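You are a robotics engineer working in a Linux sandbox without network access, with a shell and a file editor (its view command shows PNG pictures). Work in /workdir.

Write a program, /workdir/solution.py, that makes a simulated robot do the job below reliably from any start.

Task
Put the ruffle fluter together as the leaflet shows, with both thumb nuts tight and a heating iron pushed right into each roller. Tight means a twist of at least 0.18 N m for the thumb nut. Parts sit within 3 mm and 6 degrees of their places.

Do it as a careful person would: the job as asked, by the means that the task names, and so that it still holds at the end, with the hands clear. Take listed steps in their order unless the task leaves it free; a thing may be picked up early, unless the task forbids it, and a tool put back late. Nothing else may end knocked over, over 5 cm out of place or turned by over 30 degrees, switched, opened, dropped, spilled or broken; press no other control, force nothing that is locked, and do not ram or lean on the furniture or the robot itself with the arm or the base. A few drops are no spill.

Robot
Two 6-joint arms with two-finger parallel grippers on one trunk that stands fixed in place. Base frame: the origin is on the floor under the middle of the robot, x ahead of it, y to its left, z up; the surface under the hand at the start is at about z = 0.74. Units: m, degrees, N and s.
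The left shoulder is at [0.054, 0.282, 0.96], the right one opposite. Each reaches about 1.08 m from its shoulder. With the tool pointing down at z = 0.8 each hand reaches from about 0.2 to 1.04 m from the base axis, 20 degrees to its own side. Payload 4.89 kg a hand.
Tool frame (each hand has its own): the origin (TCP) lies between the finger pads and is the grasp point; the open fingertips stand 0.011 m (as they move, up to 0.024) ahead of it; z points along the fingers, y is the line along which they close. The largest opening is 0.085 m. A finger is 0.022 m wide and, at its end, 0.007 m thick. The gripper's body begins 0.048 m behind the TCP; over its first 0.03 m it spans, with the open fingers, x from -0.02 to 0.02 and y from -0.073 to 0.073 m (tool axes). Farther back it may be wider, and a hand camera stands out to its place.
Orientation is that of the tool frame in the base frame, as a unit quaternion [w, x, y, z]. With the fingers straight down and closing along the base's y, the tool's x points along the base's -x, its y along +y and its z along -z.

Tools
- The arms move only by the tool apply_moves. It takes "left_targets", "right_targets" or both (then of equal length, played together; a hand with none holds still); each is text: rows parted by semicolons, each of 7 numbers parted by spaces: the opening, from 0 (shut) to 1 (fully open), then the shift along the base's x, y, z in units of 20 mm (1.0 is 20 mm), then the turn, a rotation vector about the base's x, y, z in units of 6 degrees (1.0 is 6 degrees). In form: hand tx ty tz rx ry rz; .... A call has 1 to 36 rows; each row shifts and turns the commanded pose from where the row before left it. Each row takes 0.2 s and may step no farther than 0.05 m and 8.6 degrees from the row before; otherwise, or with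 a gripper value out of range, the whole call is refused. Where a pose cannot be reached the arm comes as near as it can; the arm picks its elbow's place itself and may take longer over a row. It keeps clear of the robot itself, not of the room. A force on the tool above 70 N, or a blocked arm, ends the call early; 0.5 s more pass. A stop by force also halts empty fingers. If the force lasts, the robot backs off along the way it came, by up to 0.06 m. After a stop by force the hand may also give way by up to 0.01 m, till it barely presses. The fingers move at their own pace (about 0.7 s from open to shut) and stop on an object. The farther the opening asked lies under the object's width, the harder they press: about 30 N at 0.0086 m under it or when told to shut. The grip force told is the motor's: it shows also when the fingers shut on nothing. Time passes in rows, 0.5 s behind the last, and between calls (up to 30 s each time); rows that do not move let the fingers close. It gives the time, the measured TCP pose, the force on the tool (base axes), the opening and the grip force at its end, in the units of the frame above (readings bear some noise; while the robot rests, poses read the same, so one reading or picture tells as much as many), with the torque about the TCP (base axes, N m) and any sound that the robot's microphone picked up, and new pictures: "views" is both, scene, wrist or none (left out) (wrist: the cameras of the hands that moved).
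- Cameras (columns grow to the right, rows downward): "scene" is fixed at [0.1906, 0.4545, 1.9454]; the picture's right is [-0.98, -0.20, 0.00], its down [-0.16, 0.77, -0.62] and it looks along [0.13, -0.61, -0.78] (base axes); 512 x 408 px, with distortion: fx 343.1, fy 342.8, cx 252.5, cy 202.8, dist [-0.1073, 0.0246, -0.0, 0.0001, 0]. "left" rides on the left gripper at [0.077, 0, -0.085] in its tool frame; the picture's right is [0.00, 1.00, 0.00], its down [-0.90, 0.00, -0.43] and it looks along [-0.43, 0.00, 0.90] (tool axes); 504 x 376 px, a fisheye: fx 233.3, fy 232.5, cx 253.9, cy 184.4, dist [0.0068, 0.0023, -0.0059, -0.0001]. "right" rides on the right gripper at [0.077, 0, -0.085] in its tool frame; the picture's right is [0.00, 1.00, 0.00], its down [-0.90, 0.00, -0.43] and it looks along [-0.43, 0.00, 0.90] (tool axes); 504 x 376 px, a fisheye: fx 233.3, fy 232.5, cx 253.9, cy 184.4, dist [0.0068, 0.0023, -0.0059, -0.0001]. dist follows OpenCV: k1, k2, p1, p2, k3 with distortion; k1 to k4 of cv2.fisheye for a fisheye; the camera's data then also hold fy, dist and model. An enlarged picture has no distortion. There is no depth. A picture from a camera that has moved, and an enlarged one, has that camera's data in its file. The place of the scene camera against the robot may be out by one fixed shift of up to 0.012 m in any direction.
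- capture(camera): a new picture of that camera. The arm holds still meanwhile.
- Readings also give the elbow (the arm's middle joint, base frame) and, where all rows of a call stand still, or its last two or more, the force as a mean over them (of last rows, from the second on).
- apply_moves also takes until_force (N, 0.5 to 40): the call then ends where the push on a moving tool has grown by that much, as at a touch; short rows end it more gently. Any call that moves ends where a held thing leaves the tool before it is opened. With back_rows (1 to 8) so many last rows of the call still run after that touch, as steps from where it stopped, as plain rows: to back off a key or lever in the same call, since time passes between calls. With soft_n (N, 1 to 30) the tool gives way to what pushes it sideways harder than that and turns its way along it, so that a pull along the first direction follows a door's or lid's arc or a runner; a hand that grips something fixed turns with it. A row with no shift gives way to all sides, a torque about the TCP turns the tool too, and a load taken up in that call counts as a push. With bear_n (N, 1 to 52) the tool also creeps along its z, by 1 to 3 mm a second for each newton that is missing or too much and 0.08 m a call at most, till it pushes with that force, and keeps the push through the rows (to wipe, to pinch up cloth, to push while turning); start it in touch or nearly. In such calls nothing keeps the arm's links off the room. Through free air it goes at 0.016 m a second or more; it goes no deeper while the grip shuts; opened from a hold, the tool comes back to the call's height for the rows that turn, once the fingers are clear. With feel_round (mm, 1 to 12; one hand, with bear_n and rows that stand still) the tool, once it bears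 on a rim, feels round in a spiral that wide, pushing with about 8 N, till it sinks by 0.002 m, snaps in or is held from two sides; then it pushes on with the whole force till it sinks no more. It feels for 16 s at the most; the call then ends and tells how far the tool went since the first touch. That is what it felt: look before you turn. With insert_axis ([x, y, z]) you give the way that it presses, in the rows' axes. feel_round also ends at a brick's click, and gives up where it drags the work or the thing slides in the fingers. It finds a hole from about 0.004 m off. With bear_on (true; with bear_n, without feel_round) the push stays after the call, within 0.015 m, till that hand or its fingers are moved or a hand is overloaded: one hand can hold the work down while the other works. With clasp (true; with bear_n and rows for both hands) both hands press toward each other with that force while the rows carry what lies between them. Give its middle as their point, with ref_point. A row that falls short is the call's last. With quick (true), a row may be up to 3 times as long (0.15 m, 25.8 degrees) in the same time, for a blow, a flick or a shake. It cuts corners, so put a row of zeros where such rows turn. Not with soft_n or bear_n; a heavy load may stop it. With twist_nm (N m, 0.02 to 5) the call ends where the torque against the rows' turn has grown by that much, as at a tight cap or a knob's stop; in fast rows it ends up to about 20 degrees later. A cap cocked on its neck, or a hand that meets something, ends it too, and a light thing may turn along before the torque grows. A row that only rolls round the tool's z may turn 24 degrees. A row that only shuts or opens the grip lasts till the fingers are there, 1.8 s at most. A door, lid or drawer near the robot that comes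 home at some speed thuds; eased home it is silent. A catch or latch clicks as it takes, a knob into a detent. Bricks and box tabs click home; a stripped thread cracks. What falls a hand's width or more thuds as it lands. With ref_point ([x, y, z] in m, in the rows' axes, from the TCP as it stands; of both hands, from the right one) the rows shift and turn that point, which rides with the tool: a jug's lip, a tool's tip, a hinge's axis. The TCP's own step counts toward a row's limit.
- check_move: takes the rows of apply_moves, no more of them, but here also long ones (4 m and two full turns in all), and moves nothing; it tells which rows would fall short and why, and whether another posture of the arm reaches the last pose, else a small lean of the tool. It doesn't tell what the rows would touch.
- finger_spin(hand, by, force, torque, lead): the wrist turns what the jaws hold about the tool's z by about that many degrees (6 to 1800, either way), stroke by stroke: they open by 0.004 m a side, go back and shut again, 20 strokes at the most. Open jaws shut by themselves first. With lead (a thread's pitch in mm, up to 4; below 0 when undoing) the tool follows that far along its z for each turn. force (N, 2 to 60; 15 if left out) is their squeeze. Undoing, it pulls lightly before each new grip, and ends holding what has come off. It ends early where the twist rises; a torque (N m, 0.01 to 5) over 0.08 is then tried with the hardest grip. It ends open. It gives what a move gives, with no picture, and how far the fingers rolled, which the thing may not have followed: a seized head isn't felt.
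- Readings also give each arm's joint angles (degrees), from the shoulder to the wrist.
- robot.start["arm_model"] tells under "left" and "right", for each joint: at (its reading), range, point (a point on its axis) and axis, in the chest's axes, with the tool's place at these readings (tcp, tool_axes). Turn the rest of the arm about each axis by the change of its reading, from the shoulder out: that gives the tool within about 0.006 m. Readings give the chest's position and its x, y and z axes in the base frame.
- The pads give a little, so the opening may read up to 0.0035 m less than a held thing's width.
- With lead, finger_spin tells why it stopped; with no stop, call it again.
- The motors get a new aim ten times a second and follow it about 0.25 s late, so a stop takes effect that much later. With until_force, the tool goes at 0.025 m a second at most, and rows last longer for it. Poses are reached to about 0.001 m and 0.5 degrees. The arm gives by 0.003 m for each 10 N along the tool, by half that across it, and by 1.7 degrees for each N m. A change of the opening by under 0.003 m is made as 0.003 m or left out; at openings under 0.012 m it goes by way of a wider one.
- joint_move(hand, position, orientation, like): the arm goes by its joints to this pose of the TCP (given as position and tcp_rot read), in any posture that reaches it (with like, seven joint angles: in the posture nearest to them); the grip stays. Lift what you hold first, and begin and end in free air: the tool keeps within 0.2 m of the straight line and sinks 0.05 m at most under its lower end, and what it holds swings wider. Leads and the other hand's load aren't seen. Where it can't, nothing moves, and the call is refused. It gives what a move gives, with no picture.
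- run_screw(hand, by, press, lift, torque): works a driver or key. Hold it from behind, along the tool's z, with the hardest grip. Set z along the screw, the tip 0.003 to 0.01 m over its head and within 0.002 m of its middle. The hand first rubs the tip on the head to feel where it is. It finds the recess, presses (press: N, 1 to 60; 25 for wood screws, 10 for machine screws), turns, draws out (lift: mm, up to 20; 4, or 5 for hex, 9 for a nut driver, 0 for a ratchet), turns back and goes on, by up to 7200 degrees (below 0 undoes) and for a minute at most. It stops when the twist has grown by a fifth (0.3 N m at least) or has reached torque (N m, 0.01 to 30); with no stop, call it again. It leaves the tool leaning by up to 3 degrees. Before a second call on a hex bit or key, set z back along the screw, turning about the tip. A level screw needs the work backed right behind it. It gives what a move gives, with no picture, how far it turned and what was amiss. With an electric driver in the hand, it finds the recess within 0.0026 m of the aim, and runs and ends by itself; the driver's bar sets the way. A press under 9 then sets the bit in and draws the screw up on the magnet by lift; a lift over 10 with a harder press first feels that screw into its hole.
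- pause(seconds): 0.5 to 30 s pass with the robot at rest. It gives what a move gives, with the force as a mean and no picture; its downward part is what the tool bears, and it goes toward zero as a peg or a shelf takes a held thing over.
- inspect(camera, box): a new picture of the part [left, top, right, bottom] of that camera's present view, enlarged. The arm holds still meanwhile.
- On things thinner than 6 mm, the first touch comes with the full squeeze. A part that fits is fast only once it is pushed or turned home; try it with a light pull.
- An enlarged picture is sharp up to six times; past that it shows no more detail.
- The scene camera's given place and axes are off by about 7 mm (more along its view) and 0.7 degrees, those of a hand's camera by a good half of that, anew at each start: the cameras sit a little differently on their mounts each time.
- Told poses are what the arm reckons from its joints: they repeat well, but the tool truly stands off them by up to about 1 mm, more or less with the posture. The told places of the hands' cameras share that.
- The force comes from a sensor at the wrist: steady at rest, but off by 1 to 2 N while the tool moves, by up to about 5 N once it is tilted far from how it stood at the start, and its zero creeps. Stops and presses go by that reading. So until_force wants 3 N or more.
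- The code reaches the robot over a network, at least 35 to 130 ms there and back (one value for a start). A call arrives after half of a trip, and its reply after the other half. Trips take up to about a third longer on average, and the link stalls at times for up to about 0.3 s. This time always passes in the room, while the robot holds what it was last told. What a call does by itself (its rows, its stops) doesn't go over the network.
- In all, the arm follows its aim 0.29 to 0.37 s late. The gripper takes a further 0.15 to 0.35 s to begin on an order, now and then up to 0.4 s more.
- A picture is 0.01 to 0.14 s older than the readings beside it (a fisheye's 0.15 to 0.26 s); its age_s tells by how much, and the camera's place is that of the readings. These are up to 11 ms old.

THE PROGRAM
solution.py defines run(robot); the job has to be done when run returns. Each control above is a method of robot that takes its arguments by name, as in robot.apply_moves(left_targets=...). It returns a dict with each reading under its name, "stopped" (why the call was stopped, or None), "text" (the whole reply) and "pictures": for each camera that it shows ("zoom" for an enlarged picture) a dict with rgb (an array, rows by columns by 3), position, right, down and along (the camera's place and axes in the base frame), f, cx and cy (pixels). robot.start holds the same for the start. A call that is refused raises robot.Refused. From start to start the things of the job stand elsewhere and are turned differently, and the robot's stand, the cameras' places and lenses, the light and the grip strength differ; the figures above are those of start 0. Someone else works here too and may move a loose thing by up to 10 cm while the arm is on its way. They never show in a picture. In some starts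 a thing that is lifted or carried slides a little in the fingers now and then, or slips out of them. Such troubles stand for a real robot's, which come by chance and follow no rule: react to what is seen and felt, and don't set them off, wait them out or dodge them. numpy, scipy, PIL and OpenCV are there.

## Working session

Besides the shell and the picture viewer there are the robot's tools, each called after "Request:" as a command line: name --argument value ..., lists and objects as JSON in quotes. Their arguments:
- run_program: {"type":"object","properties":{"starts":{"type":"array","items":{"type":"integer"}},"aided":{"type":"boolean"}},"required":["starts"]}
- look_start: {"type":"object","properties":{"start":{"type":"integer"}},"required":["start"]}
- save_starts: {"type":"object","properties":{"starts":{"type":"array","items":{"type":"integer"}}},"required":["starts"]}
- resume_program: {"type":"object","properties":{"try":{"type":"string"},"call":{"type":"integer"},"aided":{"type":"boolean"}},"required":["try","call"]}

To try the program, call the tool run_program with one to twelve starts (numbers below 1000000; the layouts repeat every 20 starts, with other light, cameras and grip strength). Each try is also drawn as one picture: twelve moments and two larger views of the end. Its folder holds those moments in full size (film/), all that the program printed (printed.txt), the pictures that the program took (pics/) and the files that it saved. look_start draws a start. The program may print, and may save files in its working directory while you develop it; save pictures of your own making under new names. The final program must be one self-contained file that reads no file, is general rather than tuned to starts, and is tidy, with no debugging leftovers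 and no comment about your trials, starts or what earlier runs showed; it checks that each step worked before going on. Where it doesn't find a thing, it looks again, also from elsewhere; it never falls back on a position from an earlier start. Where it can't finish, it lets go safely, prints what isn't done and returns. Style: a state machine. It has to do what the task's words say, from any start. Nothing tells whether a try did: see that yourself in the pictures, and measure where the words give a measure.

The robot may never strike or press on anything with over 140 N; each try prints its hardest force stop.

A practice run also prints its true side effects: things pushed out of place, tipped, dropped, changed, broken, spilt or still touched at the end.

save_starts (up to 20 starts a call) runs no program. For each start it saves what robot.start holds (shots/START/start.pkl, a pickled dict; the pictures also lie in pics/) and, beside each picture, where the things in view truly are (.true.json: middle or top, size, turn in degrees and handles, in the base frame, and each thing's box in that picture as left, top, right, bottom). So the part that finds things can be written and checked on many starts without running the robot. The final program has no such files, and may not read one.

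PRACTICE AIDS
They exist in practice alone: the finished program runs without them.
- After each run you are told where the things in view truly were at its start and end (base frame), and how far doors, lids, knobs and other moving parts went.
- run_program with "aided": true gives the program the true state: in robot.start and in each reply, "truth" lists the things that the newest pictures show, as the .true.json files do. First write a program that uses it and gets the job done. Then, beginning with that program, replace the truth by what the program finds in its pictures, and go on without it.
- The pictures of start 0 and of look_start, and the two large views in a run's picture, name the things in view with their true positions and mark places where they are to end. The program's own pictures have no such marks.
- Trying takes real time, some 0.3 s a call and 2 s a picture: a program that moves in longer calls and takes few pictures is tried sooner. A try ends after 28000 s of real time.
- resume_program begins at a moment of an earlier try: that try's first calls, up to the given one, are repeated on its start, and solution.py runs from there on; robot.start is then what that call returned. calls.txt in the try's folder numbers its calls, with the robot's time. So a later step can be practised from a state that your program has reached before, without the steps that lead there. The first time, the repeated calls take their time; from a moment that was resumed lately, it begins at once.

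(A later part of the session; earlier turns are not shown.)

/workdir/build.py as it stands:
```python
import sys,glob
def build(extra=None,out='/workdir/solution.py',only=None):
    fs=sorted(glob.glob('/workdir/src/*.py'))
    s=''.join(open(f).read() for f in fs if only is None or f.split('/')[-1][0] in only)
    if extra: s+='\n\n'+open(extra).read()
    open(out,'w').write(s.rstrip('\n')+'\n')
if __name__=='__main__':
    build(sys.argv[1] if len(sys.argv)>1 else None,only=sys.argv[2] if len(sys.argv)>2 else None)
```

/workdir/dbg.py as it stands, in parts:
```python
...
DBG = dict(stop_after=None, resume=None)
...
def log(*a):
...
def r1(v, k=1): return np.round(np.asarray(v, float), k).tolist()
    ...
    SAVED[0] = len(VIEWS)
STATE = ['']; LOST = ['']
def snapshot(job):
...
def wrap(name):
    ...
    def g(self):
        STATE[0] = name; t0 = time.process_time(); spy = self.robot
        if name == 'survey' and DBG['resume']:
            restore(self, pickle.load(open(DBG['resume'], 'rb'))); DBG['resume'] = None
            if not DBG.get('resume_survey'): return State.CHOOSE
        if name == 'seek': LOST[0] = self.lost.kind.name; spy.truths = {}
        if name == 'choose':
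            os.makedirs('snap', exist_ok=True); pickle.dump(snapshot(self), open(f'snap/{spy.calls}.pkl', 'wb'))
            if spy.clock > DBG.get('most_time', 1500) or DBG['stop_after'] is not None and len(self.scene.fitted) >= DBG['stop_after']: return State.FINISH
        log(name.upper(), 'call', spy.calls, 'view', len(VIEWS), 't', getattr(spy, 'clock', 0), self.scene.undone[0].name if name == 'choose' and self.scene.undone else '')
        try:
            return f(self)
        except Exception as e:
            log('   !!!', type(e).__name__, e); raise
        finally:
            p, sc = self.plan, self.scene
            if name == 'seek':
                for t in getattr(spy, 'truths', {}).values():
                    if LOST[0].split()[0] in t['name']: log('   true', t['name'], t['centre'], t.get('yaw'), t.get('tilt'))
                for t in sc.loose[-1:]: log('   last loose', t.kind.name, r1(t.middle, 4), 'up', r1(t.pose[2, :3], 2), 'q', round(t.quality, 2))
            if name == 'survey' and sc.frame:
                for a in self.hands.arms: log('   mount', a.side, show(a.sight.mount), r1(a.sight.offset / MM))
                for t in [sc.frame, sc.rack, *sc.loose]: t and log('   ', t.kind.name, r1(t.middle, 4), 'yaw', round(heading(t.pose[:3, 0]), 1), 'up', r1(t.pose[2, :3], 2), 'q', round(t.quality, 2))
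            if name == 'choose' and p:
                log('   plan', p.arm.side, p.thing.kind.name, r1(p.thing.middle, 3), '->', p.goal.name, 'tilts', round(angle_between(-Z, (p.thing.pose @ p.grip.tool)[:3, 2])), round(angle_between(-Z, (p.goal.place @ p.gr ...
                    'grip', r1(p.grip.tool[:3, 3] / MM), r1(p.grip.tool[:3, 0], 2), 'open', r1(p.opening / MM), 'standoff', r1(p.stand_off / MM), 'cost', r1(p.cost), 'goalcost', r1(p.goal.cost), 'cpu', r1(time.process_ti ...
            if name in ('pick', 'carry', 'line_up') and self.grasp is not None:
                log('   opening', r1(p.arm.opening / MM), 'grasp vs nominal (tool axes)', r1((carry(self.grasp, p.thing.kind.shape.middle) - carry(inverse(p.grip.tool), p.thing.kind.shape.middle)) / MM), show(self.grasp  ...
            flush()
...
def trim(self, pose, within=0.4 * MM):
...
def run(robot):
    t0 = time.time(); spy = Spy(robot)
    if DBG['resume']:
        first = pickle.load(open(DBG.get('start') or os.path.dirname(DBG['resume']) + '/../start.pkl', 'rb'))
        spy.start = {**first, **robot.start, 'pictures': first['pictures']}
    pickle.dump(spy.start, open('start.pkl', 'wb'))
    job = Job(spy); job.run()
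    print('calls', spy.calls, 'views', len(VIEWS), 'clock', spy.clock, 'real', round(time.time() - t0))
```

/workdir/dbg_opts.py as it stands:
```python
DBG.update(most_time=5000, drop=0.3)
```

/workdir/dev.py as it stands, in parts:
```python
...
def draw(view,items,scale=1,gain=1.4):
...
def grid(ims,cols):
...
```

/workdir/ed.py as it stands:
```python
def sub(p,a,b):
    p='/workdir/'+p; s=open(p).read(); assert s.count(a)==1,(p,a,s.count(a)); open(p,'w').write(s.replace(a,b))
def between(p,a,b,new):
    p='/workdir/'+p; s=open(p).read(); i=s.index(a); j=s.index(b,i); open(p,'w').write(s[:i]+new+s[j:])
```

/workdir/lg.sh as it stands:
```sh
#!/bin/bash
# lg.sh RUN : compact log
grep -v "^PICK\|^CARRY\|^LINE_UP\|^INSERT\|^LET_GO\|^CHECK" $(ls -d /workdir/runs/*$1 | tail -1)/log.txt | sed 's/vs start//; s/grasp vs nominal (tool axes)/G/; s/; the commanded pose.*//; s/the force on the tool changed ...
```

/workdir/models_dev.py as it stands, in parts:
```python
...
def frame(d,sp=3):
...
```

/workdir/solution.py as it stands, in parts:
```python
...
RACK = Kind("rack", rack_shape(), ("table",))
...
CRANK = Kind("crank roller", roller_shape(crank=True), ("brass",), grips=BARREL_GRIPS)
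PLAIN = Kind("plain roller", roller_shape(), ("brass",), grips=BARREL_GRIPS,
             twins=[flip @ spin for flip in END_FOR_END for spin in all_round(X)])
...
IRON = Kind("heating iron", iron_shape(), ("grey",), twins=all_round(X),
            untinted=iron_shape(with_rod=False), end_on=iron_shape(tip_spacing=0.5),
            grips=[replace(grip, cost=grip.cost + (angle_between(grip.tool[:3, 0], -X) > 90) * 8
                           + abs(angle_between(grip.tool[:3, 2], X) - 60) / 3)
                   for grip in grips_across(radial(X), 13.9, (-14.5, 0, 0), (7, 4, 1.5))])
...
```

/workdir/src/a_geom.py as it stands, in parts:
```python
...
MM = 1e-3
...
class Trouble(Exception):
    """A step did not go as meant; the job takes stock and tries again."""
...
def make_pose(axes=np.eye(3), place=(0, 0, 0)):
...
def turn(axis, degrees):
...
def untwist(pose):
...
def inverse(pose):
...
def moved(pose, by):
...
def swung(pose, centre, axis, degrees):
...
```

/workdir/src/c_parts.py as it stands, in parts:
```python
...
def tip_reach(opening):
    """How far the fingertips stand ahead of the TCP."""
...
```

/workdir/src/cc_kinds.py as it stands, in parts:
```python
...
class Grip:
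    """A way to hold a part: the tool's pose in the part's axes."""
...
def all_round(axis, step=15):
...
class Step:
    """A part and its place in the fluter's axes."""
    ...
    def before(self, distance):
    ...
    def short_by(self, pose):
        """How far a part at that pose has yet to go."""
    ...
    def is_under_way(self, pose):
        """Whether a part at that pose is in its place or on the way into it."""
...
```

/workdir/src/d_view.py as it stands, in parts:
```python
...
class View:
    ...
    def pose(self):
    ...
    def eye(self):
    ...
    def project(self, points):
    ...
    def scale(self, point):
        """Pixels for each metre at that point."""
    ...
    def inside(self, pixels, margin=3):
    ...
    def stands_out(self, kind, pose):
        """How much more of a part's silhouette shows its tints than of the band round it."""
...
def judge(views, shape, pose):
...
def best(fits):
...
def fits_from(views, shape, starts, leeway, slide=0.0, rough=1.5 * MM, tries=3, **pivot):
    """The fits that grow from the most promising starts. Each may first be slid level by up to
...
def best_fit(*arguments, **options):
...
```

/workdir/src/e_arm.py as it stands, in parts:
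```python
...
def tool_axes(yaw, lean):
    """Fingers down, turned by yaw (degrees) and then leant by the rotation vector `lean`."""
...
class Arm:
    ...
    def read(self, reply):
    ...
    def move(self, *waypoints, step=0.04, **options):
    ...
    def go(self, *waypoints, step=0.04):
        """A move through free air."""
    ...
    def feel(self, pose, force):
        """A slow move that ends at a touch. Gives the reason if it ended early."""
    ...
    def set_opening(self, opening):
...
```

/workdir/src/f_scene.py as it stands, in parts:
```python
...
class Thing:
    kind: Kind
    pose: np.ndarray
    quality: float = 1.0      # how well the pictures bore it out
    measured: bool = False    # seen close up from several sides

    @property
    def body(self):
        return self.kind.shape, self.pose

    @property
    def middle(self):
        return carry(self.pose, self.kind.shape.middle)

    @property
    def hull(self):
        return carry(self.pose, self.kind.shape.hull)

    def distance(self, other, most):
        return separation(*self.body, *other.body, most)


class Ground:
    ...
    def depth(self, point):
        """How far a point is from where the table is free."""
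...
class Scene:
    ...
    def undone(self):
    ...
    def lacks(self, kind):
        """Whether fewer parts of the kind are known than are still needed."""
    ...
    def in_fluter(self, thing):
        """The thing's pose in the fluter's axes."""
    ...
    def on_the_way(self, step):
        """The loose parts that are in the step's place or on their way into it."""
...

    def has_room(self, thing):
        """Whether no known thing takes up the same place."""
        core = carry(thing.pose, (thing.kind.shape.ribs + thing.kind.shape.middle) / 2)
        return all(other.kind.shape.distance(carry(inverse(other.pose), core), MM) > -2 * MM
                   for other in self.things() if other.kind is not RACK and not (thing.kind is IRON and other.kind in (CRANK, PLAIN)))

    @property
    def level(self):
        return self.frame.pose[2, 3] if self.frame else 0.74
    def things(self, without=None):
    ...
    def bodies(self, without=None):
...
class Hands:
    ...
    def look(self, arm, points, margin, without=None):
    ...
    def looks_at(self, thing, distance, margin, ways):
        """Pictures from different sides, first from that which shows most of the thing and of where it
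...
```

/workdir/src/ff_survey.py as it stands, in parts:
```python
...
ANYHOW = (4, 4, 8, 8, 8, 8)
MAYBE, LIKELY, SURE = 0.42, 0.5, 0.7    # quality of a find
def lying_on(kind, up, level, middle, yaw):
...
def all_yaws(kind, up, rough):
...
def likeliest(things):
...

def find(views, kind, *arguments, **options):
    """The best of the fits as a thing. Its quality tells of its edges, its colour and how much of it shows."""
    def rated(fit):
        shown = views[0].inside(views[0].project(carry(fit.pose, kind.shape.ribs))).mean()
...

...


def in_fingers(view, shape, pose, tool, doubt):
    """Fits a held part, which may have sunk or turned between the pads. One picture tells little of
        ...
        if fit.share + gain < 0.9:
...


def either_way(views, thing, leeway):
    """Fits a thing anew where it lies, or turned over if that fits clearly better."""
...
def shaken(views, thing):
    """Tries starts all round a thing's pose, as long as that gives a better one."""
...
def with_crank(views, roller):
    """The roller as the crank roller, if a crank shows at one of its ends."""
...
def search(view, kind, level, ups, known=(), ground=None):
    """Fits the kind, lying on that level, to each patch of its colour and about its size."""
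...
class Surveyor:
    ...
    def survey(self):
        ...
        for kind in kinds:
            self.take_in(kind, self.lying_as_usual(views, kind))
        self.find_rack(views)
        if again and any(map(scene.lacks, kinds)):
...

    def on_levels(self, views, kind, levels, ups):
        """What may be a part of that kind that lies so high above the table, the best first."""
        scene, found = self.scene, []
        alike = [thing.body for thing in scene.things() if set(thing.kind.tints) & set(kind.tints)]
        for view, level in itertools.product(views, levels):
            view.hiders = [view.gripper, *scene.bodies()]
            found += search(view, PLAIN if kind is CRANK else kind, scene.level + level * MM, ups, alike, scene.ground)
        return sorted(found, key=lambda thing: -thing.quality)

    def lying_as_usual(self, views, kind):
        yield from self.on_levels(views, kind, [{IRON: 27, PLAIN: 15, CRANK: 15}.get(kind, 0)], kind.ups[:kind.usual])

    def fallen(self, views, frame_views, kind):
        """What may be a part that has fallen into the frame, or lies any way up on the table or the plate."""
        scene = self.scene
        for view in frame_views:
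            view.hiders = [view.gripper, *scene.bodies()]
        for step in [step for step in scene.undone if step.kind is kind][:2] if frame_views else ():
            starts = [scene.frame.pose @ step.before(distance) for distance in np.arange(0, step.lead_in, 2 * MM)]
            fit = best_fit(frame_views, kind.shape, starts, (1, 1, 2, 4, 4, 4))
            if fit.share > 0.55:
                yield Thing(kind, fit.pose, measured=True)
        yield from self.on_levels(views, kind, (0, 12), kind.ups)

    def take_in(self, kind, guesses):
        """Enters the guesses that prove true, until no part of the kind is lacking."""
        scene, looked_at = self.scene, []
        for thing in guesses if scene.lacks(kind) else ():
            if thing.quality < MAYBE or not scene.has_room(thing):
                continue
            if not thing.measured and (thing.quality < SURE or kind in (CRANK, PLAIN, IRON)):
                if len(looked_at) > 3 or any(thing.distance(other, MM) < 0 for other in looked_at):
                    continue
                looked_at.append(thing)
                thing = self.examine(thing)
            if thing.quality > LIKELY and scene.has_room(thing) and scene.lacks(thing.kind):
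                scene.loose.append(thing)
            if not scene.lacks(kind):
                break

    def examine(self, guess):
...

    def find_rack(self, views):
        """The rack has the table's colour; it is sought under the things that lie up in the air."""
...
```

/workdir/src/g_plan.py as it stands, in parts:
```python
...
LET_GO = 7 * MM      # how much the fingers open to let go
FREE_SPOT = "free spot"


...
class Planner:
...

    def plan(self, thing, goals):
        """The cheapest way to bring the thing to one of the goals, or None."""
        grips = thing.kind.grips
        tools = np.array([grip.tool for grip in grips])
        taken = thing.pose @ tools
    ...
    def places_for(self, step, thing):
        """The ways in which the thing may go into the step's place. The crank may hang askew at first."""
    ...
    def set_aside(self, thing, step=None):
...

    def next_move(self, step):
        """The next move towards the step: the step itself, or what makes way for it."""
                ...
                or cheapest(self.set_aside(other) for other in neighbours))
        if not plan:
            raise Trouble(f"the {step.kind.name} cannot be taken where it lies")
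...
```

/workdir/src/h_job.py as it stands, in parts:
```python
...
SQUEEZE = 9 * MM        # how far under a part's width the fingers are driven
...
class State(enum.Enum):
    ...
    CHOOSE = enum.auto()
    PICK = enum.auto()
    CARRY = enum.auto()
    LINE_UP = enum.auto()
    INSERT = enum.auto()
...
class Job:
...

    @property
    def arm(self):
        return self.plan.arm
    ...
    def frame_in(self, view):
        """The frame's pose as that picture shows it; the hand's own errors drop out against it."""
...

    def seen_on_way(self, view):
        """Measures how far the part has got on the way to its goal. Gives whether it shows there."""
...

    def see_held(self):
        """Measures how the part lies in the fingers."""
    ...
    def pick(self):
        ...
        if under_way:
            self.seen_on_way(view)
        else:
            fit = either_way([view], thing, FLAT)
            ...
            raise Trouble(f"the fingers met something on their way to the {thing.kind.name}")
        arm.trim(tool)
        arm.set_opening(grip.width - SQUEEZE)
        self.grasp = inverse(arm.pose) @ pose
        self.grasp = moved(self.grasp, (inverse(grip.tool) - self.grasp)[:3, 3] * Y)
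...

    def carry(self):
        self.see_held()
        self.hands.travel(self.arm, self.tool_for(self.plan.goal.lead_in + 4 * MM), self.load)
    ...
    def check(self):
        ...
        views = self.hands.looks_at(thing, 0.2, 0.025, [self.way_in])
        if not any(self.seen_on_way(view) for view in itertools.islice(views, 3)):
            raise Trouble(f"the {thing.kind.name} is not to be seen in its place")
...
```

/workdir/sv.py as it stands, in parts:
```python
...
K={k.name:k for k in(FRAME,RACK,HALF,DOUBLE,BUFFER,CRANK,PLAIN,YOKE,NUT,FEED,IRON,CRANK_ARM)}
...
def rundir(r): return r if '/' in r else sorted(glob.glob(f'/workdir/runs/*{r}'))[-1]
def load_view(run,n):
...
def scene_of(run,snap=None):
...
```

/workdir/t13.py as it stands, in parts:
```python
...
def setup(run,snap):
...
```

```bash
cd /workdir; cat > t21.py <<'E'
from sv import *
import re
def seeks(run):
    L=open(rundir(run)+'/log.txt').read().split('\n'); snap=None
    for i,l in enumerate(L):
        m=re.match(r'CHOOSE call (\d+)',l)
        if m: snap=int(m[1])
        if l.startswith('   plan'): kind=next(k for k in K if l.split(None,2)[2].startswith(k) and k!='crank')
        m=re.match(r'SEEK call \d+ view (\d+)',l)
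        if m:
            end=next(int(x[1]) for x in (re.match(r'[A-Z]+ call \d+ view (\d+)',y) for y in L[i+1:]) if x)
            yield snap,K[kind],int(m[1]),end
def frame_views(run,a,b,sc):
    out=[]
    for n in range(a,b):
        v=load_view(run,n); d=np.linalg.norm(v.eye-sc.frame.middle)
        if np.linalg.norm(v.project(sc.frame.middle)-v.size/2)<25 and .25<d<.37 and abs(v.size[0]/2/v.scale(sc.frame.middle)-.12)<.025: v.n=n; out.append(v)
    return out
if __name__=='__main__':
  ims=[]
  for run in sys.argv[1:]:
    for snap,kind,a,b in list(seeks(run))[:7]:
        sc=scene_of(run,snap); vs=frame_views(run,a,b,sc)
        if len(vs)<4: continue
        for v in vs: v.hiders=[v.gripper,sc.frame.body,*[t.body for t in sc.fitted.values()]]
        tilt=np.degrees(5*MM/kind.shape.radius)
        for step in [s for s in sc.undone if s.kind is kind][:1]:
            t=time.time()
            starts=[sc.frame.pose@swung(p,carry(p,kind.shape.middle),ax,k*tilt) for p in map(step.before,np.arange(0,step.lead_in,4*MM)) for ax in (X,Y,Z) for k in (-2,-1,0,1,2) if k or ax is X]
            th=find(vs,kind,starts,ANYHOW,rough=2*MM,tries=8); f=judge(vs,kind.shape,th.pose)
            print(run[4:],a,kind.name,'q',round(th.quality,2),'share',round(f.share,2),round(f.merit),show:=np.round(np.r_[(sc.in_fluter(th)-step.place)[:3,3]/MM,np.degrees(untwist(sc.in_fluter(th)@inverse(step.place))[3:])],1),round(time.time()-t))
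            if f.share>.45: ims+= [draw(v,[(kind.shape,th.pose)]) for v in vs[::2]]
  cv2.imwrite('v/a.png',cv2.resize(grid(ims[:12],6),None,fx=.55,fy=.55,interpolation=cv2.INTER_AREA))
E
python3 t21.py 023_start1{11,08,05,13,15,18,19} 022_start2{7,9}
```

```text
Traceback (most recent call last):
  File "/workdir/t21.py", line 33, in <module>
    cv2.imwrite('v/a.png',cv2.resize(grid(ims[:12],6),None,fx=.55,fy=.55,interpolation=cv2.INTER_AREA))
                                     ~~~~^^^^^^^^^^^^
  File "/workdir/dev.py", line 14, in grid
    h=max(i.shape[0] for i in ims); w=max(i.shape[1] for i in ims)
ValueError: max() iterable argument is empty
```

```bash
cd /workdir; sed -i 's/ and abs(v.size\[0\]\/2\/v.scale(sc.frame.middle)-.12)<.025/ and v.size[0]\/2\/v.scale(sc.frame.middle)>.1/; s/<25 and .25<d/<40 and .25<d/' t21.py; python3 t21.py 023_start1{11,08,05,13,15,18,19} 022_start2{7,9}
```

```text
start111 74 plain roller q 0.62 share 0.56 97 [-1.  -0.7  8.7 -2.5  5.1 -0.6] 5
```

View /workdir/v/a.png

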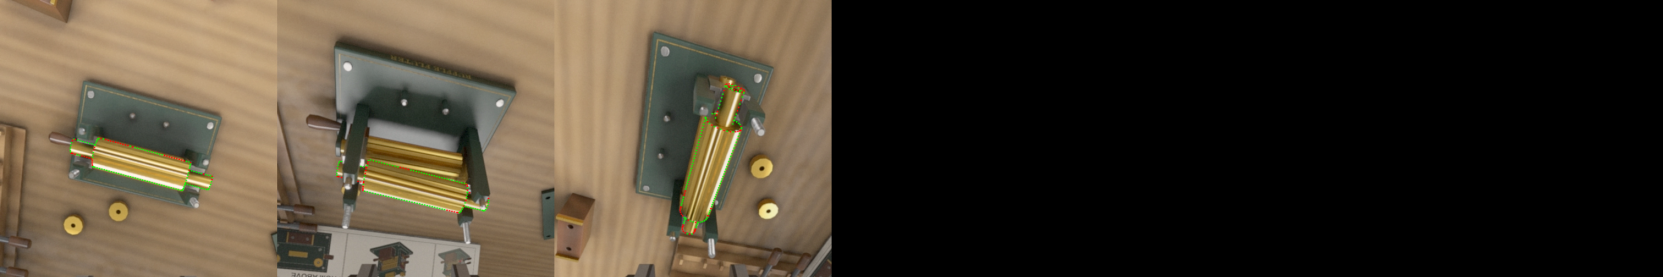

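```bash
cd /workdir; python3 - <<'E'
from ed import *
sub('src/f_scene.py','''    measured: bool = False    # seen close up from several sides
''','')
sub('src/f_scene.py','quality: float = 1.0      # how','quality: float = 1.0    # how')
between('src/f_scene.py','    def has_room(','    @property\n    def level','''    def has_room(self, thing):
        """Whether no known thing takes up the same place. An iron may lie in a roller's bore."""
        core = carry(thing.pose, (thing.kind.shape.ribs + thing.kind.shape.middle) / 2)
        passed = (RACK, CRANK, PLAIN) if thing.kind is IRON else (RACK,)
        return all(other.kind.shape.distance(carry(inverse(other.pose), core), MM) > -2 * MM
                   and other.distance(thing, MM) > -4 * MM for other in self.things() if other.kind not in passed)

''')
between('src/ff_survey.py','    def on_levels(','    def find_rack(','''    def on_levels(self, views, kind, levels, ups):
        """What may be a part of that kind that lies so high above the table, the best first."""
        scene, found = self.scene, []
        alike = [thing.body for thing in scene.things() if set(thing.kind.tints) & set(kind.tints)]
        for view, level in itertools.product(views, levels):
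            view.hiders = [view.gripper, *scene.bodies()]
            found += search(view, PLAIN if kind is CRANK else kind, scene.level + level * MM, ups, alike, scene.ground)
        return sorted(found, key=lambda thing: -thing.quality)

    def lying_as_usual(self, views, kind):
        yield from self.on_levels(views, kind, [{IRON: 27, PLAIN: 15, CRANK: 15}.get(kind, 0)], kind.ups[:kind.usual])

    def fallen(self, views, frame_views, kind):
        """What may be a part that is stuck on the way to its place, or lies any way up on the table or the plate."""
        scene, tilt = self.scene, np.degrees(5 * MM / kind.shape.radius)
        for view in frame_views:
            view.hiders = [view.gripper, *scene.bodies()]
        for step in [step for step in scene.undone if step.kind is kind][:2] if frame_views else ():
            starts = [scene.frame.pose @ swung(pose, carry(pose, kind.shape.middle), axis, k * tilt)
                      for pose in map(step.before, np.arange(0, step.lead_in, 4 * MM))
                      for axis, k in ((X, 0), *itertools.product((X, Y, Z), (-2, -1, 1, 2)))]
            yield find(frame_views, PLAIN if kind is CRANK else kind, starts, ANYHOW, rough=2 * MM, tries=8)
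        yield from self.on_levels(views, kind, (0, 12), kind.ups)

    def take_in(self, kind, guesses):
        """Enters the guesses that prove true, until no part of the kind is lacking. Only a clear find
        on the table as it first stands goes without a closer look."""
        scene, refuted = self.scene, []
        for guess in guesses if scene.lacks(kind) else ():
            if guess.quality < MAYBE or not scene.has_room(guess) or any(guess.distance(other, MM) < 0 for other in refuted):
                continue
            clear = scene.workplace is None and guess.quality > SURE and kind not in (CRANK, PLAIN, IRON)
            thing = guess if clear else self.examine(guess)
            if thing.quality > LIKELY and scene.has_room(thing) and scene.lacks(thing.kind):
                scene.loose.append(thing)
            else:
                refuted.append(guess)
            if not scene.lacks(kind) or len(refuted) > 3:
                break

    def examine(self, guess):
        """Measures a thing close up, from above and from its side."""
        kind, level, middle = guess.kind, self.scene.level, guess.middle
        shape, slender = kind.shape, kind in (PLAIN, IRON)
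        views = [next(self.hands.looks_at(guess, 0.2 + shape.radius / 2, 0.045 if slender else 0.02, ways))
                 for ways in ([X, Y] * 3, [Z] + [guess.pose[:3, 0]] * 3 * slender)]
        found = [find(views, kind, [guess.pose], ANYHOW, 6 * MM)]
        if slender:
            flat = likeliest(find(views[:1], kind, [swung(guess.pose, middle, Z, end + yaw) for yaw in np.arange(-9, 10, 1.5)],
                                  (4, 4, 8, 0, 0, 4), 20 * MM, 2 * MM, tries=4) for end in (0, 180))
            middle, across = flat.middle, np.cross(Z, flat.pose[:3, 0])
            starts = [moved(swung(flat.pose, middle, across, pitch), (level + height * MM - middle[2]) * Z)
                      for height in range(5, 52, 4) for pitch in range(-12, 13, 3)]
            found.append(find(views, kind, starts, ANYHOW, 12 * MM, 2 * MM, tries=5))
        else:
            found += [find(views, kind, [lying_on(kind, up, level + z, middle, yaw) for yaw in all_yaws(kind, up, 1.5 * MM)
                                         for z in (0, 12 * MM)], ANYHOW, 10 * MM) for up in kind.ups]
        thing = shaken(views, rated(views, kind, either_way(views, likeliest(found), ANYHOW)))
        return with_crank(views, thing) if kind is PLAIN else thing

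''')
between('src/ff_survey.py','def find(','def in_fingers(','''def rated(views, kind, fit):
    """The fit as a thing. Its quality tells of its edges, its colour and how much of it shows."""
    shown = views[0].inside(views[0].project(carry(fit.pose, kind.shape.ribs))).mean()
    quality = 0.65 * fit.share + 0.35 * np.mean([view.stands_out(kind, fit.pose) for view in views])
    return Thing(kind, fit.pose, quality * min(1, 0.55 + shown / 2))


def find(views, kind, *arguments, **options):
    return likeliest(rated(views, kind, fit) for fit in fits_from(views, kind.shape, *arguments, **options))


''')
# planner
sub('src/g_plan.py','FREE_SPOT = "free spot"','''FREE_SPOT = "free spot"
IN_THE_OPEN = "in the open"''')
sub('src/g_plan.py','''    def plan(self, thing, goals):
        """The cheapest way to bring the thing to one of the goals, or None."""
        grips = thing.kind.grips
''','''    def plan(self, thing, goals, grips=None):
        """The cheapest way to bring the thing to one of the goals, or None."""
        grips = grips or thing.kind.grips
''')
between('src/g_plan.py','    def next_move(','        if not plan:','''    def draw_out(self, thing):
        """A plan to press the shut fingers on a thing that is too hemmed in to be gripped, and to drag it clear."""
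        def room(by):
            there = Thing(thing.kind, moved(thing.pose, by + 2 * MM * Z))
            return min(there.distance(other, 0.02) for other in scene.things(without=thing))

        scene, hull, goals = self.scene, thing.hull, []
        for way in (carry(spin, 0.04 * X) for spin in all_round(Z, 30)):
            free = scene.ground.depth(thing.middle + way) == 0
            if free and min(room(share * way) for share in (0.1, 0.25, 0.5, 0.75, 1)) > min(room(0 * way), MM) - MM / 2:
                outward = np.linalg.norm((thing.middle + way - scene.frame.middle)[:2])
                goals.append(Step(IN_THE_OPEN, thing.kind, inverse(scene.frame.pose) @ moved(thing.pose, way), 30 * MM,
                                  cost=(0.3 - outward - room(way)) / (3 * MM)))
        top = hull[hull[:, 2] > hull[:, 2].max() - 2 * MM].mean(0)
        presses = []
        for yaw, (lean, side) in itertools.product(range(0, 360, 30), ((0, 0), *itertools.product((12, 25, 40), range(0, 360, 45)))):
            axes = tool_axes(yaw, np.radians(lean) * carry(turn(Z, side), X))
            place = top + (5 + lean / 4) * MM * Z - tip_reach(0) * axes[:, 2]
            presses.append(Grip(inverse(thing.pose) @ make_pose(axes, place), 0))
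        return goals and self.plan(thing, goals, presses)

    def next_move(self, step):
        """The next move towards the step: the step itself, or what makes way for it."""
        def cheapest(plans):
            return min(filter(None, plans), key=lambda plan: plan.cost, default=None)

        scene = self.scene
        placed = Thing(step.kind, scene.frame.pose @ step.place)
        at_place = [thing for thing in scene.loose if thing.distance(placed, 0.03) < 0.015]
        parts = (scene.on_the_way(step) or [thing for thing in at_place if thing.kind is step.kind]
                 or [thing for thing in scene.loose if thing.kind is step.kind])
        if not parts:
            raise Trouble(f"no {step.kind.name} is to be seen")
        in_the_way = [thing for thing in at_place if thing.kind is not step.kind]
        neighbours = [other for other in scene.loose for part in parts
                      if other.kind is not step.kind and other.distance(part, 0.05) < 0.04]
        plan = (cheapest(map(self.set_aside, in_the_way)) or cheapest(map(self.draw_out, in_the_way))
                or cheapest(self.plan(part, self.places_for(step, part)) for part in parts)
                or cheapest(self.set_aside(part, step) for part in parts)
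                or cheapest(map(self.set_aside, neighbours)) or cheapest(map(self.draw_out, parts)))
''')
sub('src/h_job.py','''    PICK = enum.auto()
''','''    PICK = enum.auto()
    DRAG = enum.auto()
''')
sub('src/h_job.py','''        arm.trim(tool)
        arm.set_opening(grip.width - SQUEEZE)
''','''        if self.plan.goal.name == IN_THE_OPEN:
            return State.DRAG
        arm.trim(tool)
        arm.set_opening(grip.width - SQUEEZE)
''')
sub('src/h_job.py','''    def carry(self):
''','''    def drag(self):
        arm, thing = self.arm, self.plan.thing
        way = (self.scene.frame.pose @ self.plan.goal.place - thing.pose)[:3, 3]
        arm.set_opening(0)
        if not arm.feel(moved(arm.pose, -0.016 * Z), 4):
            raise Trouble(f"the fingers did not come down on the {thing.kind.name}")
        arm.move(moved(arm.pose, way), step=4 * MM, bear_n=5, insert_axis=[0, 0, -1])
        arm.go(moved(arm.pose, 0.03 * Z), step=0.01)
        thing.pose = moved(thing.pose, way)
        return State.RECOVER

    def carry(self):
''')
E
cat > t22.py <<'E'
from t13 import *
for run,snap in (('023_start117',506),('023_start113',1117),('022_start29',407)):
    sc,h,pl=setup(run,snap); t=time.time(); p=pl.next_move(sc.undone[0])
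    tool=p.thing.pose@p.grip.tool
    print(run,p.arm.side,p.thing.kind.name,p.goal.name,np.round((sc.frame.pose@p.goal.place-p.thing.pose)[:3,3]/MM),np.round(tool[:3,2],2),np.round(tool[:3,0],2),round(p.cost-p.goal.cost,1),round(time.time()-t,1))
E
python3 t22.py
```

```text
023_start117 left half bearing in the open [35. 20.  0.] [-0.  0. -1.] [-0.87  0.5  -0.  ] 0.0 2.9
023_start113 left heating iron in the open [40. -0.  0.] [-0.   -0.42 -0.91] [-1. -0.  0.] 2.8 9.4
022_start29 left half bearing free spot [-57.  52.  -0.] [-0.09 -0.24 -0.97] [-0.32 -0.91  0.26] 4.3 0.9
```

```bash
cd /workdir; grep -n "CHOOSE call 654" -A1 runs/023_start113/log.txt; python3 - <<'E'
from ed import *
sub('dbg.py',"""    if DBG['resume']:
        first""","""    if DBG.get('resumes'):
        clock = robot.start['clock']; import re
        for run_, call_ in DBG['resumes']:
            t = float(re.search(rf'CHOOSE call {call_} view \\d+ t ([\\d.]+)', open(f'/workdir/runs/{run_}/log.txt').read())[1])
            if abs(t - clock) < 3: DBG['resume'] = f'/workdir/runs/{run_}/snap/{call_}.pkl'
    if DBG['resume']:
        first""")
sub('dbg.py',"if spy.clock > DBG.get('most_time', 1500) or","N0.append(len(self.scene.fitted))\n            if N0[-1] - N0[0] >= DBG.get('more', 99) or spy.clock > DBG.get('most_time', 1500) or")
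sub('dbg.py',"STATE = ['']; LOST = ['']","STATE = ['']; LOST = ['']; N0 = []")
sub('dbg.py',"if name == 'seek': LOST[0]","if name == 'drag': log('   drag from', r1(self.plan.thing.middle / MM))\n        if name == 'seek': LOST[0]")
E
echo "DBG.update(most_time=5000, more=1, resumes=[('023_start117',506),('023_start113',654),('023_start111',376)])" > dbg_opts.py; python3 build.py dbg.py
```

```text
427:CHOOSE call 654 view 135 t 1843.1 lower heating iron
428-   plan right heating iron [0.934, -0.277, 0.774] -> lower heating iron tilts 41 41 grip [-25.8, -9.8, 16.9] [-0.87, 0.25, -0.43] open 25.9 standoff 0.0 cost 9.7 goalcost 0.0 cpu 2.4
```

Request:
resume_program --try "023_start117" --call 506 --aided true

```text
start 117: the program ran to its end; ended at 3492 s after 902 calls; force stops 0; side effects: none; picture: runs/024_start117/film.png
truly, at the start (base frame, m): half bearing middle [0.649, 0.346, 0.748], turned -16.0 degrees; half bearing middle [0.635, 0.133, 0.748], turned -90.0 degrees; double bearing middle [0.53, 0.065, 0.755], turned 73.0 degrees; rubber buffer middle [0.418, 0.287, 0.747], turned -133.0 degrees; half bearing middle [0.761, 0.067, 0.748], turned -161.0 degrees; half bearing middle [0.654, 0.187, 0.748], turned -67.0 degrees; double bearing middle [0.603, 0.322, 0.755], turned -159.0 degrees; rubber buffer middle [0.651, 0.407, 0.747], turned -62.0 degrees; crank roller middle [0.624, -0.086, 0.761], turned 68.0 degrees; plain roller middle [0.792, -0.207, 0.784], turned -107.0 degrees; heating iron middle [0.847, -0.209, 0.774], turned -107.0 degrees; heating iron middle [0.89, -0.222, 0.774], turned -107.0 degrees; fluter yoke middle [0.77, 0.23, 0.753], turned 115.0 degrees; feed block middle [0.88, 0.195, 0.767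], turned -100.0 degrees; thumb nut middle [0.847, -0.067, 0.748], turned 66.0 degrees; thumb nut middle [0.767, -0.06, 0.748], turned 5.0 degrees
truly, at the end (base frame, m): half bearing middle [0.7, 0.088, 0.782], turned 90.0 degrees; half bearing middle [0.7, 0.088, 0.828], turned -90.0 degrees; double bearing middle [0.7, 0.088, 0.805], turned 90.0 degrees; rubber buffer middle [0.418, 0.287, 0.747], turned -133.0 degrees; half bearing middle [0.703, -0.029, 0.843], turned -87.0 degrees; half bearing middle [0.7, -0.028, 0.782], turned 90.0 degrees; double bearing middle [0.7, -0.028, 0.805], turned -90.0 degrees; rubber buffer middle [0.651, 0.407, 0.747], turned -62.0 degrees; crank roller middle [0.7, 0.011, 0.779], turned -90.0 degrees; plain roller middle [0.7, 0.031, 0.82], turned -90.0 degrees; heating iron middle [0.847, -0.209, 0.774], turned -107.0 degrees; heating iron middle [0.89, -0.222, 0.774], turned -107.0 degrees; fluter yoke middle [0.77, 0.23, 0.753], turned 115.0 degrees; feed block middle [0.88, 0.195, 0.767], turned -100.0 degrees; thumb nut middle [0.847, -0.067, 0.748], turned 66.0 degrees; thumb nut middle [0.767, -0.06, 0.748], turned 5.0 degrees
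CHOOSE: the half bearing cannot be taken where it lies
CHOOSE: no half bearing is to be seen
CHOOSE: no half bearing is to be seen
CHOOSE: no half bearing is to be seen
CHOOSE: no half bearing is to be seen
CHOOSE: no half bearing is to be seen
Not done: right upper half bearing, left rubber buffer, right rubber buffer, yoke, left thumb nut, right thumb nut, feed block, lower heating iron, upper heating iron
calls 902 views 277 clock 3492.3 real 3316
```

Request:
resume_program --try "023_start113" --call 654 --aided true

```text
start 113: the program ran to its end; ended at 1899 s after 29 calls; force stops 0; side effects: none; picture: runs/025_start113/film.png
truly, at the start (base frame, m): half bearing middle [0.61, 0.285, 0.748], turned 72.0 degrees; half bearing middle [0.593, 0.027, 0.748], turned -66.0 degrees; double bearing middle [0.832, 0.124, 0.755], turned -46.0 degrees; rubber buffer middle [0.682, 0.217, 0.747], turned -134.0 degrees; half bearing middle [0.746, 0.256, 0.748], turned -124.0 degrees; half bearing middle [0.677, 0.054, 0.748], turned -118.0 degrees; double bearing middle [0.497, 0.064, 0.755], turned 135.0 degrees; rubber buffer middle [0.931, 0.29, 0.747], turned -26.0 degrees; crank roller middle [0.538, -0.174, 0.755], turned -29.0 degrees; plain roller middle [0.837, -0.281, 0.784], turned -95.0 degrees; heating iron middle [0.891, -0.271, 0.774], turned -95.0 degrees; heating iron middle [0.935, -0.275, 0.774], turned -95.0 degrees; fluter yoke middle [0.755, 0.14, 0.753], turned -80.0 degrees; feed block middle [0.88, -0.022, 0.767], turned 172.0 degrees; thumb nut middle [0.831, -0.137, 0.748], turned 145.0 degrees; thumb nut middle [0.902, -0.1, 0.748], turned -2.0 degrees
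truly, at the end (base frame, m): half bearing middle [0.75, -0.128, 0.782], turned -90.0 degrees; half bearing middle [0.75, -0.012, 0.828], turned -90.0 degrees; double bearing middle [0.75, -0.012, 0.805], turned 90.0 degrees; rubber buffer middle [0.75, -0.012, 0.843], turned 90.0 degrees; half bearing middle [0.75, -0.012, 0.782], turned -90.0 degrees; half bearing middle [0.75, -0.128, 0.828], turned -90.0 degrees; double bearing middle [0.75, -0.128, 0.805], turned 90.0 degrees; rubber buffer middle [0.75, -0.128, 0.843], turned -90.0 degrees; crank roller middle [0.75, -0.091, 0.779], turned -90.0 degrees; plain roller middle [0.75, -0.07, 0.819], turned -90.0 degrees; heating iron middle [0.816, -0.073, 0.746], turned -94.0 degrees; heating iron middle [0.75, -0.036, 0.789], turned -90.0 degrees; fluter yoke middle [0.751, -0.069, 0.863], turned 90.0 degrees; feed block middle [0.705, -0.071, 0.779], turned -90.0 degrees; thumb nut middle [0.769, -0.012, 0.864], turned 34.0 degrees; thumb nut middle [0.769, -0.128, 0.864], turned -174.0 degrees
Not done: upper heating iron
calls 29 views 5 clock 1898.8 real 59
```

```bash
cd /workdir; ./lg.sh 024_start117 | grep -v "^   at\|fit .* frame\|^RECOVER" | head -75 | cut -c1-165
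```

```text
CHOOSE call 0 view 0 t 0 right upper half bearing
   plan left half bearing [0.761 0.069 0.746] -> in the open tilts 0 0 grip [0 0 45.0] [0.64 -0.77 0] open 12.0 standoff 0 cost 52.3 goalcost 52.3 cpu 3.3
   fit 0 half bearing share 0.88 merit 71  [-0.3 -1.2 0] [0 0 -1.2]
   fit 0 half bearing share 0.78 merit 45  [-0.3 -1.2 0] [0 0 -1.3]
   fit 0 half bearing share 0.78 merit 45  [-0.3 -1.2 0] [0 0 -1.3]
   fit 0 half bearing share 0.88 merit 71  [-0.3 -1.2 0] [0 0 -1.3]
   drag from [760.9 67.7 746.3]
DRAG call 6 view 1 t 1042.8 
   stop 8 left [0.7596 0.0687 0.7794] stopped in row 3 (left hand): touch
SEEK call 10 view 1 t 1049.9 
   examine 6 half bearing [0.796 0.087 0.746] 0.79 -> half bearing [0.796 0.086 0.748] [-0.01 -0.01 1.0] 0.75
   true half bearing [0.7 0.088 0.782] 90.0 0
   true half bearing [0.7 0.088 0.828] -90.0 180
   true half bearing [0.796 0.087 0.748] -161.0 0
   true half bearing [0.7 -0.028 0.782] 90.0 0
   last loose half bearing [0.796 0.0863 0.7479] up [-0.01 -0.01 1.0] q 0.75
CHOOSE call 25 view 6 t 1079.9 right upper half bearing
   plan right half bearing [0.796 0.086 0.748] -> free spot tilts 46 45 grip [0 17.0 25.0] [0 -0.71 0.71] open 30.8 standoff 0 cost 38.8 goalcost 30.0 cpu 0.5
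   fit 6 half bearing share 0.89 merit 148  [-0.3 -0.3 0] [0 0 -0.5]
   fit 6 half bearing share 0.88 merit 125  [-0.4 -0.3 0] [0 0 -0.5]
   fit 6 half bearing share 0.87 merit 123  [-0.4 -0.3 0] [0 0 -0.5]
   fit 6 half bearing share 0.9 merit 150  [-0.3 -0.3 0] [0 0 -0.4]
   opening 18.7 G [0.2 0 -0.6] [0.4 -0.3 0]
   fit 7 half bearing share 0.92 merit 123  [0 0.2 0.8] [-0.5 -0.3 0.4]
   opening 18.7 G [-0.4 0.3 0] [-0.2 -0.5 0]
   fit 8 half bearing share 0.88 merit 93  [-0.1 -1.0 0.8] [1.0 -1.1 0.5]
   opening 18.7 G [0.1 -0.7 0.7] [0.8 -1.6 -0.4]
   stop 47 right [0.5961 0.1779 0.7744] stopped in row 8 (right hand): touch
   fit 9 half bearing share 0.96 merit 159  [-0.7 0.8 1.6] [0 0.3 -0.4]
CHOOSE call 52 view 10 t 1134.4 right upper half bearing
   plan left half bearing [0.595 0.195 0.754] -> right upper half bearing tilts 45 45 grip [0 13.8 -5.8] [0 0.71 0.71] open 30.8 standoff 18.0 cost 13.8 goalcost 0 c
   fit 10 half bearing share 0.93 merit 125  [1.5 -4.3 0] [0 0 0.5]
   fit 10 half bearing share 0.82 merit 100  [1.6 -4.3 0] [0 0 0.4]
   fit 10 half bearing share 0.82 merit 100  [1.6 -4.3 0] [0 0 0.4]
   fit 10 half bearing share 0.93 merit 125  [1.5 -4.3 0] [0 0 0.5]
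CHOOSE call 56 view 11 t 1147.2 right upper half bearing
   plan left half bearing [0.596 0.191 0.754] -> right upper half bearing tilts 45 45 grip [0 13.8 -5.8] [0 0.71 0.71] open 30.8 standoff 18.0 cost 13.8 goalcost 0 c
   fit 11 half bearing share 0.94 merit 127  [0 -0.1 0] [0 0 -0.1]
   fit 11 half bearing share 0.8 merit 94  [0 -0.1 0] [0 0 -0.1]
   fit 11 half bearing share 0.8 merit 94  [0 -0.1 0] [0 0 -0.1]
   fit 11 half bearing share 0.93 merit 125  [0 -0.1 0] [0 0 -0.1]
   opening 18.7 G [0 0 0.6] [0.2 -0.2 -0.1]
   fit 12 half bearing share 0.86 merit 68  [0 -1.0 2.3] [-0.7 -0.8 0.4]
   fit 12 half bearing share 0.87 merit 70  [2.4 -1.1 4.7] [-0.7 31.8 0.1]
   opening 18.7 G [-1.7 -1.1 2.2] [-0.6 -0.9 -0.4]
   fit 13 half bearing share 0.93 merit 96  [0 1.0 -1.0] [-0.1 0.8 -1.1]
   opening 18.7 G [-2.3 -0.1 1.4] [-1.5 -0.2 -1.1]
   fit 15 half bearing share 0.5 merit 1  [0.2 0.1 5.9] [1.4 -1.3 -1.4]
CHOOSE call 81 view 16 t 1180.2 right upper half bearing
   !!! Trouble the half bearing cannot be taken where it lies
SURVEY call 81 view 16 t 1180.2 
   examine 30 yoke [0.768 0.231 0.751] 0.88 -> yoke [0.769 0.229 0.752] [0 0.07 1.0] 0.6
   examine 32 feed block [0.88 0.194 0.765] 0.82 -> feed block [0.881 0.193 0.762] [-0.02 0.01 1.0] 0.45
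   examine 34 heating iron [0.89 -0.223 0.772] 0.7 -> heating iron [0.89 -0.223 0.771] [-0.01 0 1.0] 0.71
   examine 36 heating iron [0.845 -0.21 0.772] 0.51 -> heating iron [0.847 -0.209 0.772] [-0.01 0.01 1.0] 0.71
   examine 38 thumb nut [0.768 -0.061 0.746] 0.92 -> thumb nut [0.767 -0.06 0.746] [0 0.02 1.0] 0.89
   examine 40 thumb nut [0.847 -0.067 0.746] 0.83 -> thumb nut [0.847 -0.067 0.746] [0.02 0.01 1.0] 0.91
   examine 42 rubber buffer [0.65 0.406 0.745] 0.91 -> rubber buffer [0.651 0.406 0.745] [-0.01 0 1.0] 0.69
   examine 44 rubber buffer [0.416 0.287 0.745] 0.78 -> rubber buffer [0.418 0.286 0.748] [0.02 0 1.0] 0.71
   examine 51 feed block [0.88 0.194 0.765] 0.82 -> feed block [0.879 0.194 0.764] [0 0 -1.0] 0.43
   examine 53 feed block [0.963 -0.178 0.786] 0.49 -> feed block [0.935 -0.173 0.779] [0.08 -0.01 -1.0] 0.11
   examine 55 feed block [1.044 -0.093 0.774] 0.43 -> feed block [1.035 -0.089 0.768] [0.03 1.0 0.01] 0.32
   examine 57 half bearing [0.712 -0.092 0.746] 0.57 -> half bearing [0.714 -0.071 0.761] [-0.59 -0.07 -0.81] 0.19
   examine 59 half bearing [0.717 -0.053 0.76] 0.54 -> half bearing [0.713 -0.043 0.741] [0.21 0.01 -0.98] 0.41
   examine 61 half bearing [0.894 0.175 0.748] 0.5 -> half bearing [0.893 0.162 0.745] [0.97 -0.01 0.23] 0.17
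   examine 63 half bearing [0.798 -0.098 0.766] 0.47 -> half bearing [0.825 -0.079 0.747] [-0.31 -0.01 0.95] 0.16
   mount right [6.3 -0.4 0.1 0 0.1 -0.1] [-0.9 0.5 -1.9]
   mount left [4.3 -0.9 -9.3 0 0.2 0.1] [0.9 -0.5 1.9]
    frame [0.6878 0.0302 0.8031] yaw -90.1 up [0 0 1.0] q 1.0
    rack [0.8065 -0.2125 0.7588] yaw -107.8 up [0 0 1.0] q 1.0
    yoke [0.7693 0.2293 0.7519] yaw -64.7 up [0 0.07 1.0] q 0.6
    heating iron [0.8901 -0.2228 0.771] yaw -107.7 up [-0.01 0 1.0] q 0.71
    heating iron [0.847 -0.2092 0.7718] yaw -107.7 up [-0.01 0.01 1.0] q 0.71
    thumb nut [0.7673 -0.0601 0.7459] yaw -29.9 up [0 0.02 1.0] q 0.89
    thumb nut [0.8472 -0.067 0.7461] yaw -2.5 up [0.02 0.01 1.0] q 0.91
```

```bash
cd /workdir; grep -h -A4 "^CHECK" runs/02[23]*/log.txt | grep "fit" | grep -v frame | awk '{k=$3" "$4; for(i=1;i<=NF;i++) if($i=="share") s=$(i+1); a[k]=a[k]" "s} END{for(k in a) print k":"a[k]}' | python3 -c "
import sys,numpy as np
for l in sys.stdin:
    k,v=l.split(':'); v=np.array(v.split(),float); print(k,len(v),np.percentile(v,(0,10,25,50,90)).round(2))"
python3 - <<'E'
from ed import *
sub('src/ff_survey.py','''            self.take_in(kind, self.lying_as_usual(views, kind))
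        self.find_rack''','''            self.take_in(kind, self.lying_as_usual(views, kind), trusted=kind not in (CRANK, PLAIN, IRON))
        self.find_rack''')
sub('src/ff_survey.py','''    def take_in(self, kind, guesses):
        """Enters the guesses that prove true, until no part of the kind is lacking. Only a clear find
        on the table as it first stands goes without a closer look."""''','''    def take_in(self, kind, guesses, trusted=False):
        """Enters the guesses that prove true, until no part of the kind is lacking. Only a clear and
        trusted find goes without a closer look."""''')
sub('src/ff_survey.py','''            clear = scene.workplace is None and guess.quality > SURE and kind not in (CRANK, PLAIN, IRON)
            thing = guess if clear else self.examine(guess)
''','''            thing = guess if trusted and guess.quality > SURE else self.examine(guess)
''')
between('src/h_job.py','    def seen_on_way(','    def see_held(','''    def seen_on_way(self, views):
        """Measures how far the part has got on the way to its goal, in the first picture that shows it
        clearly or else in the best. Gives whether it shows there."""
        thing, goal, most = self.plan.thing, self.plan.goal, 0.45
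        for view in views:
            self.fluter = self.frame_in(view)
            starts = [self.fluter @ goal.before(distance) @ spin for distance in np.arange(-2 * MM, goal.lead_in, 2 * MM)
                      for spin in (all_round(X) if thing.kind is CRANK else [np.eye(4)])]
            fit = best_fit([view], thing.kind.shape, starts, (*(1 + 2 * abs(goal.way_in)), 3, 3, 3),
                           axes=self.fluter[:3, :3], tries=4)
            if fit.share > most:
                most, pose = fit.share, inverse(self.fluter) @ fit.pose
                if goal.is_under_way(pose):
                    pose[:3, 3] = goal.before(goal.short_by(pose))[:3, 3]
                thing.pose = self.scene.frame.pose @ pose
            if most > 0.62:
                break
        return most > 0.45

''')
sub('src/h_job.py','self.seen_on_way(view)\n        else','self.seen_on_way([view])\n        else')
sub('src/h_job.py','if not any(self.seen_on_way(view) for view in itertools.islice(views, 3)):','if not self.seen_on_way(itertools.islice(views, 3)):')
E
echo "DBG.update(most_time=2600, more=1, resumes=[('023_start113',682),('023_start111',376)])" > dbg_opts.py; python3 build.py dbg.py
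```

```text
crank roller 23 [0.41 0.49 0.54 0.63 0.73]
plain roller 18 [0.37 0.51 0.64 0.69 0.77]
yoke share 10 [0.7  0.71 0.72 0.74 0.77]
half bearing 69 [0.28 0.83 0.87 0.89 0.95]
rubber buffer 32 [0.39 0.52 0.6  0.84 0.97]
feed block 10 [0.71 0.84 0.86 0.88 0.91]
thumb nut 25 [0.8  0.86 0.88 0.9  0.92]
double bearing 35 [0.71 0.81 0.82 0.87 0.93]
heating iron 17 [0.42 0.61 0.65 0.69 0.78]
```

Request:
resume_program --try "023_start113" --call 682

```text
start 113: the program ran to its end; ended at 2085 s after 76 calls; force stops 0; side effects: none; picture: runs/026_start113/film.png
truly, at the start (base frame, m): half bearing middle [0.61, 0.285, 0.748], turned 72.0 degrees; half bearing middle [0.593, 0.027, 0.748], turned -66.0 degrees; double bearing middle [0.832, 0.124, 0.755], turned -46.0 degrees; rubber buffer middle [0.682, 0.217, 0.747], turned -134.0 degrees; half bearing middle [0.746, 0.256, 0.748], turned -124.0 degrees; half bearing middle [0.677, 0.054, 0.748], turned -118.0 degrees; double bearing middle [0.497, 0.064, 0.755], turned 135.0 degrees; rubber buffer middle [0.931, 0.29, 0.747], turned -26.0 degrees; crank roller middle [0.538, -0.174, 0.755], turned -29.0 degrees; plain roller middle [0.837, -0.281, 0.784], turned -95.0 degrees; heating iron middle [0.891, -0.271, 0.774], turned -95.0 degrees; heating iron middle [0.935, -0.275, 0.774], turned -95.0 degrees; fluter yoke middle [0.755, 0.14, 0.753], turned -80.0 degrees; feed block middle [0.88, -0.022, 0.767], turned 172.0 degrees; thumb nut middle [0.831, -0.137, 0.748], turned 145.0 degrees; thumb nut middle [0.902, -0.1, 0.748], turned -2.0 degrees
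truly, at the end (base frame, m): half bearing middle [0.75, -0.128, 0.782], turned -90.0 degrees; half bearing middle [0.75, -0.012, 0.828], turned -90.0 degrees; double bearing middle [0.75, -0.012, 0.805], turned 90.0 degrees; rubber buffer middle [0.75, -0.012, 0.842], turned 90.0 degrees; half bearing middle [0.75, -0.012, 0.782], turned -90.0 degrees; half bearing middle [0.75, -0.128, 0.828], turned -90.0 degrees; double bearing middle [0.75, -0.128, 0.805], turned 90.0 degrees; rubber buffer middle [0.75, -0.128, 0.843], turned -90.0 degrees; crank roller middle [0.75, -0.091, 0.779], turned -90.0 degrees; plain roller middle [0.75, -0.071, 0.819], turned -90.0 degrees; heating iron middle [0.75, -0.036, 0.819], turned -90.0 degrees; heating iron middle [0.75, -0.036, 0.789], turned -90.0 degrees; fluter yoke middle [0.751, -0.069, 0.863], turned 90.0 degrees; feed block middle [0.705, -0.071, 0.779], turned -90.0 degrees; thumb nut middle [0.769, -0.012, 0.864], turned 35.0 degrees; thumb nut middle [0.769, -0.128, 0.864], turned -174.0 degrees
The fluter is put together.
calls 76 views 17 clock 2084.7 real 188
```

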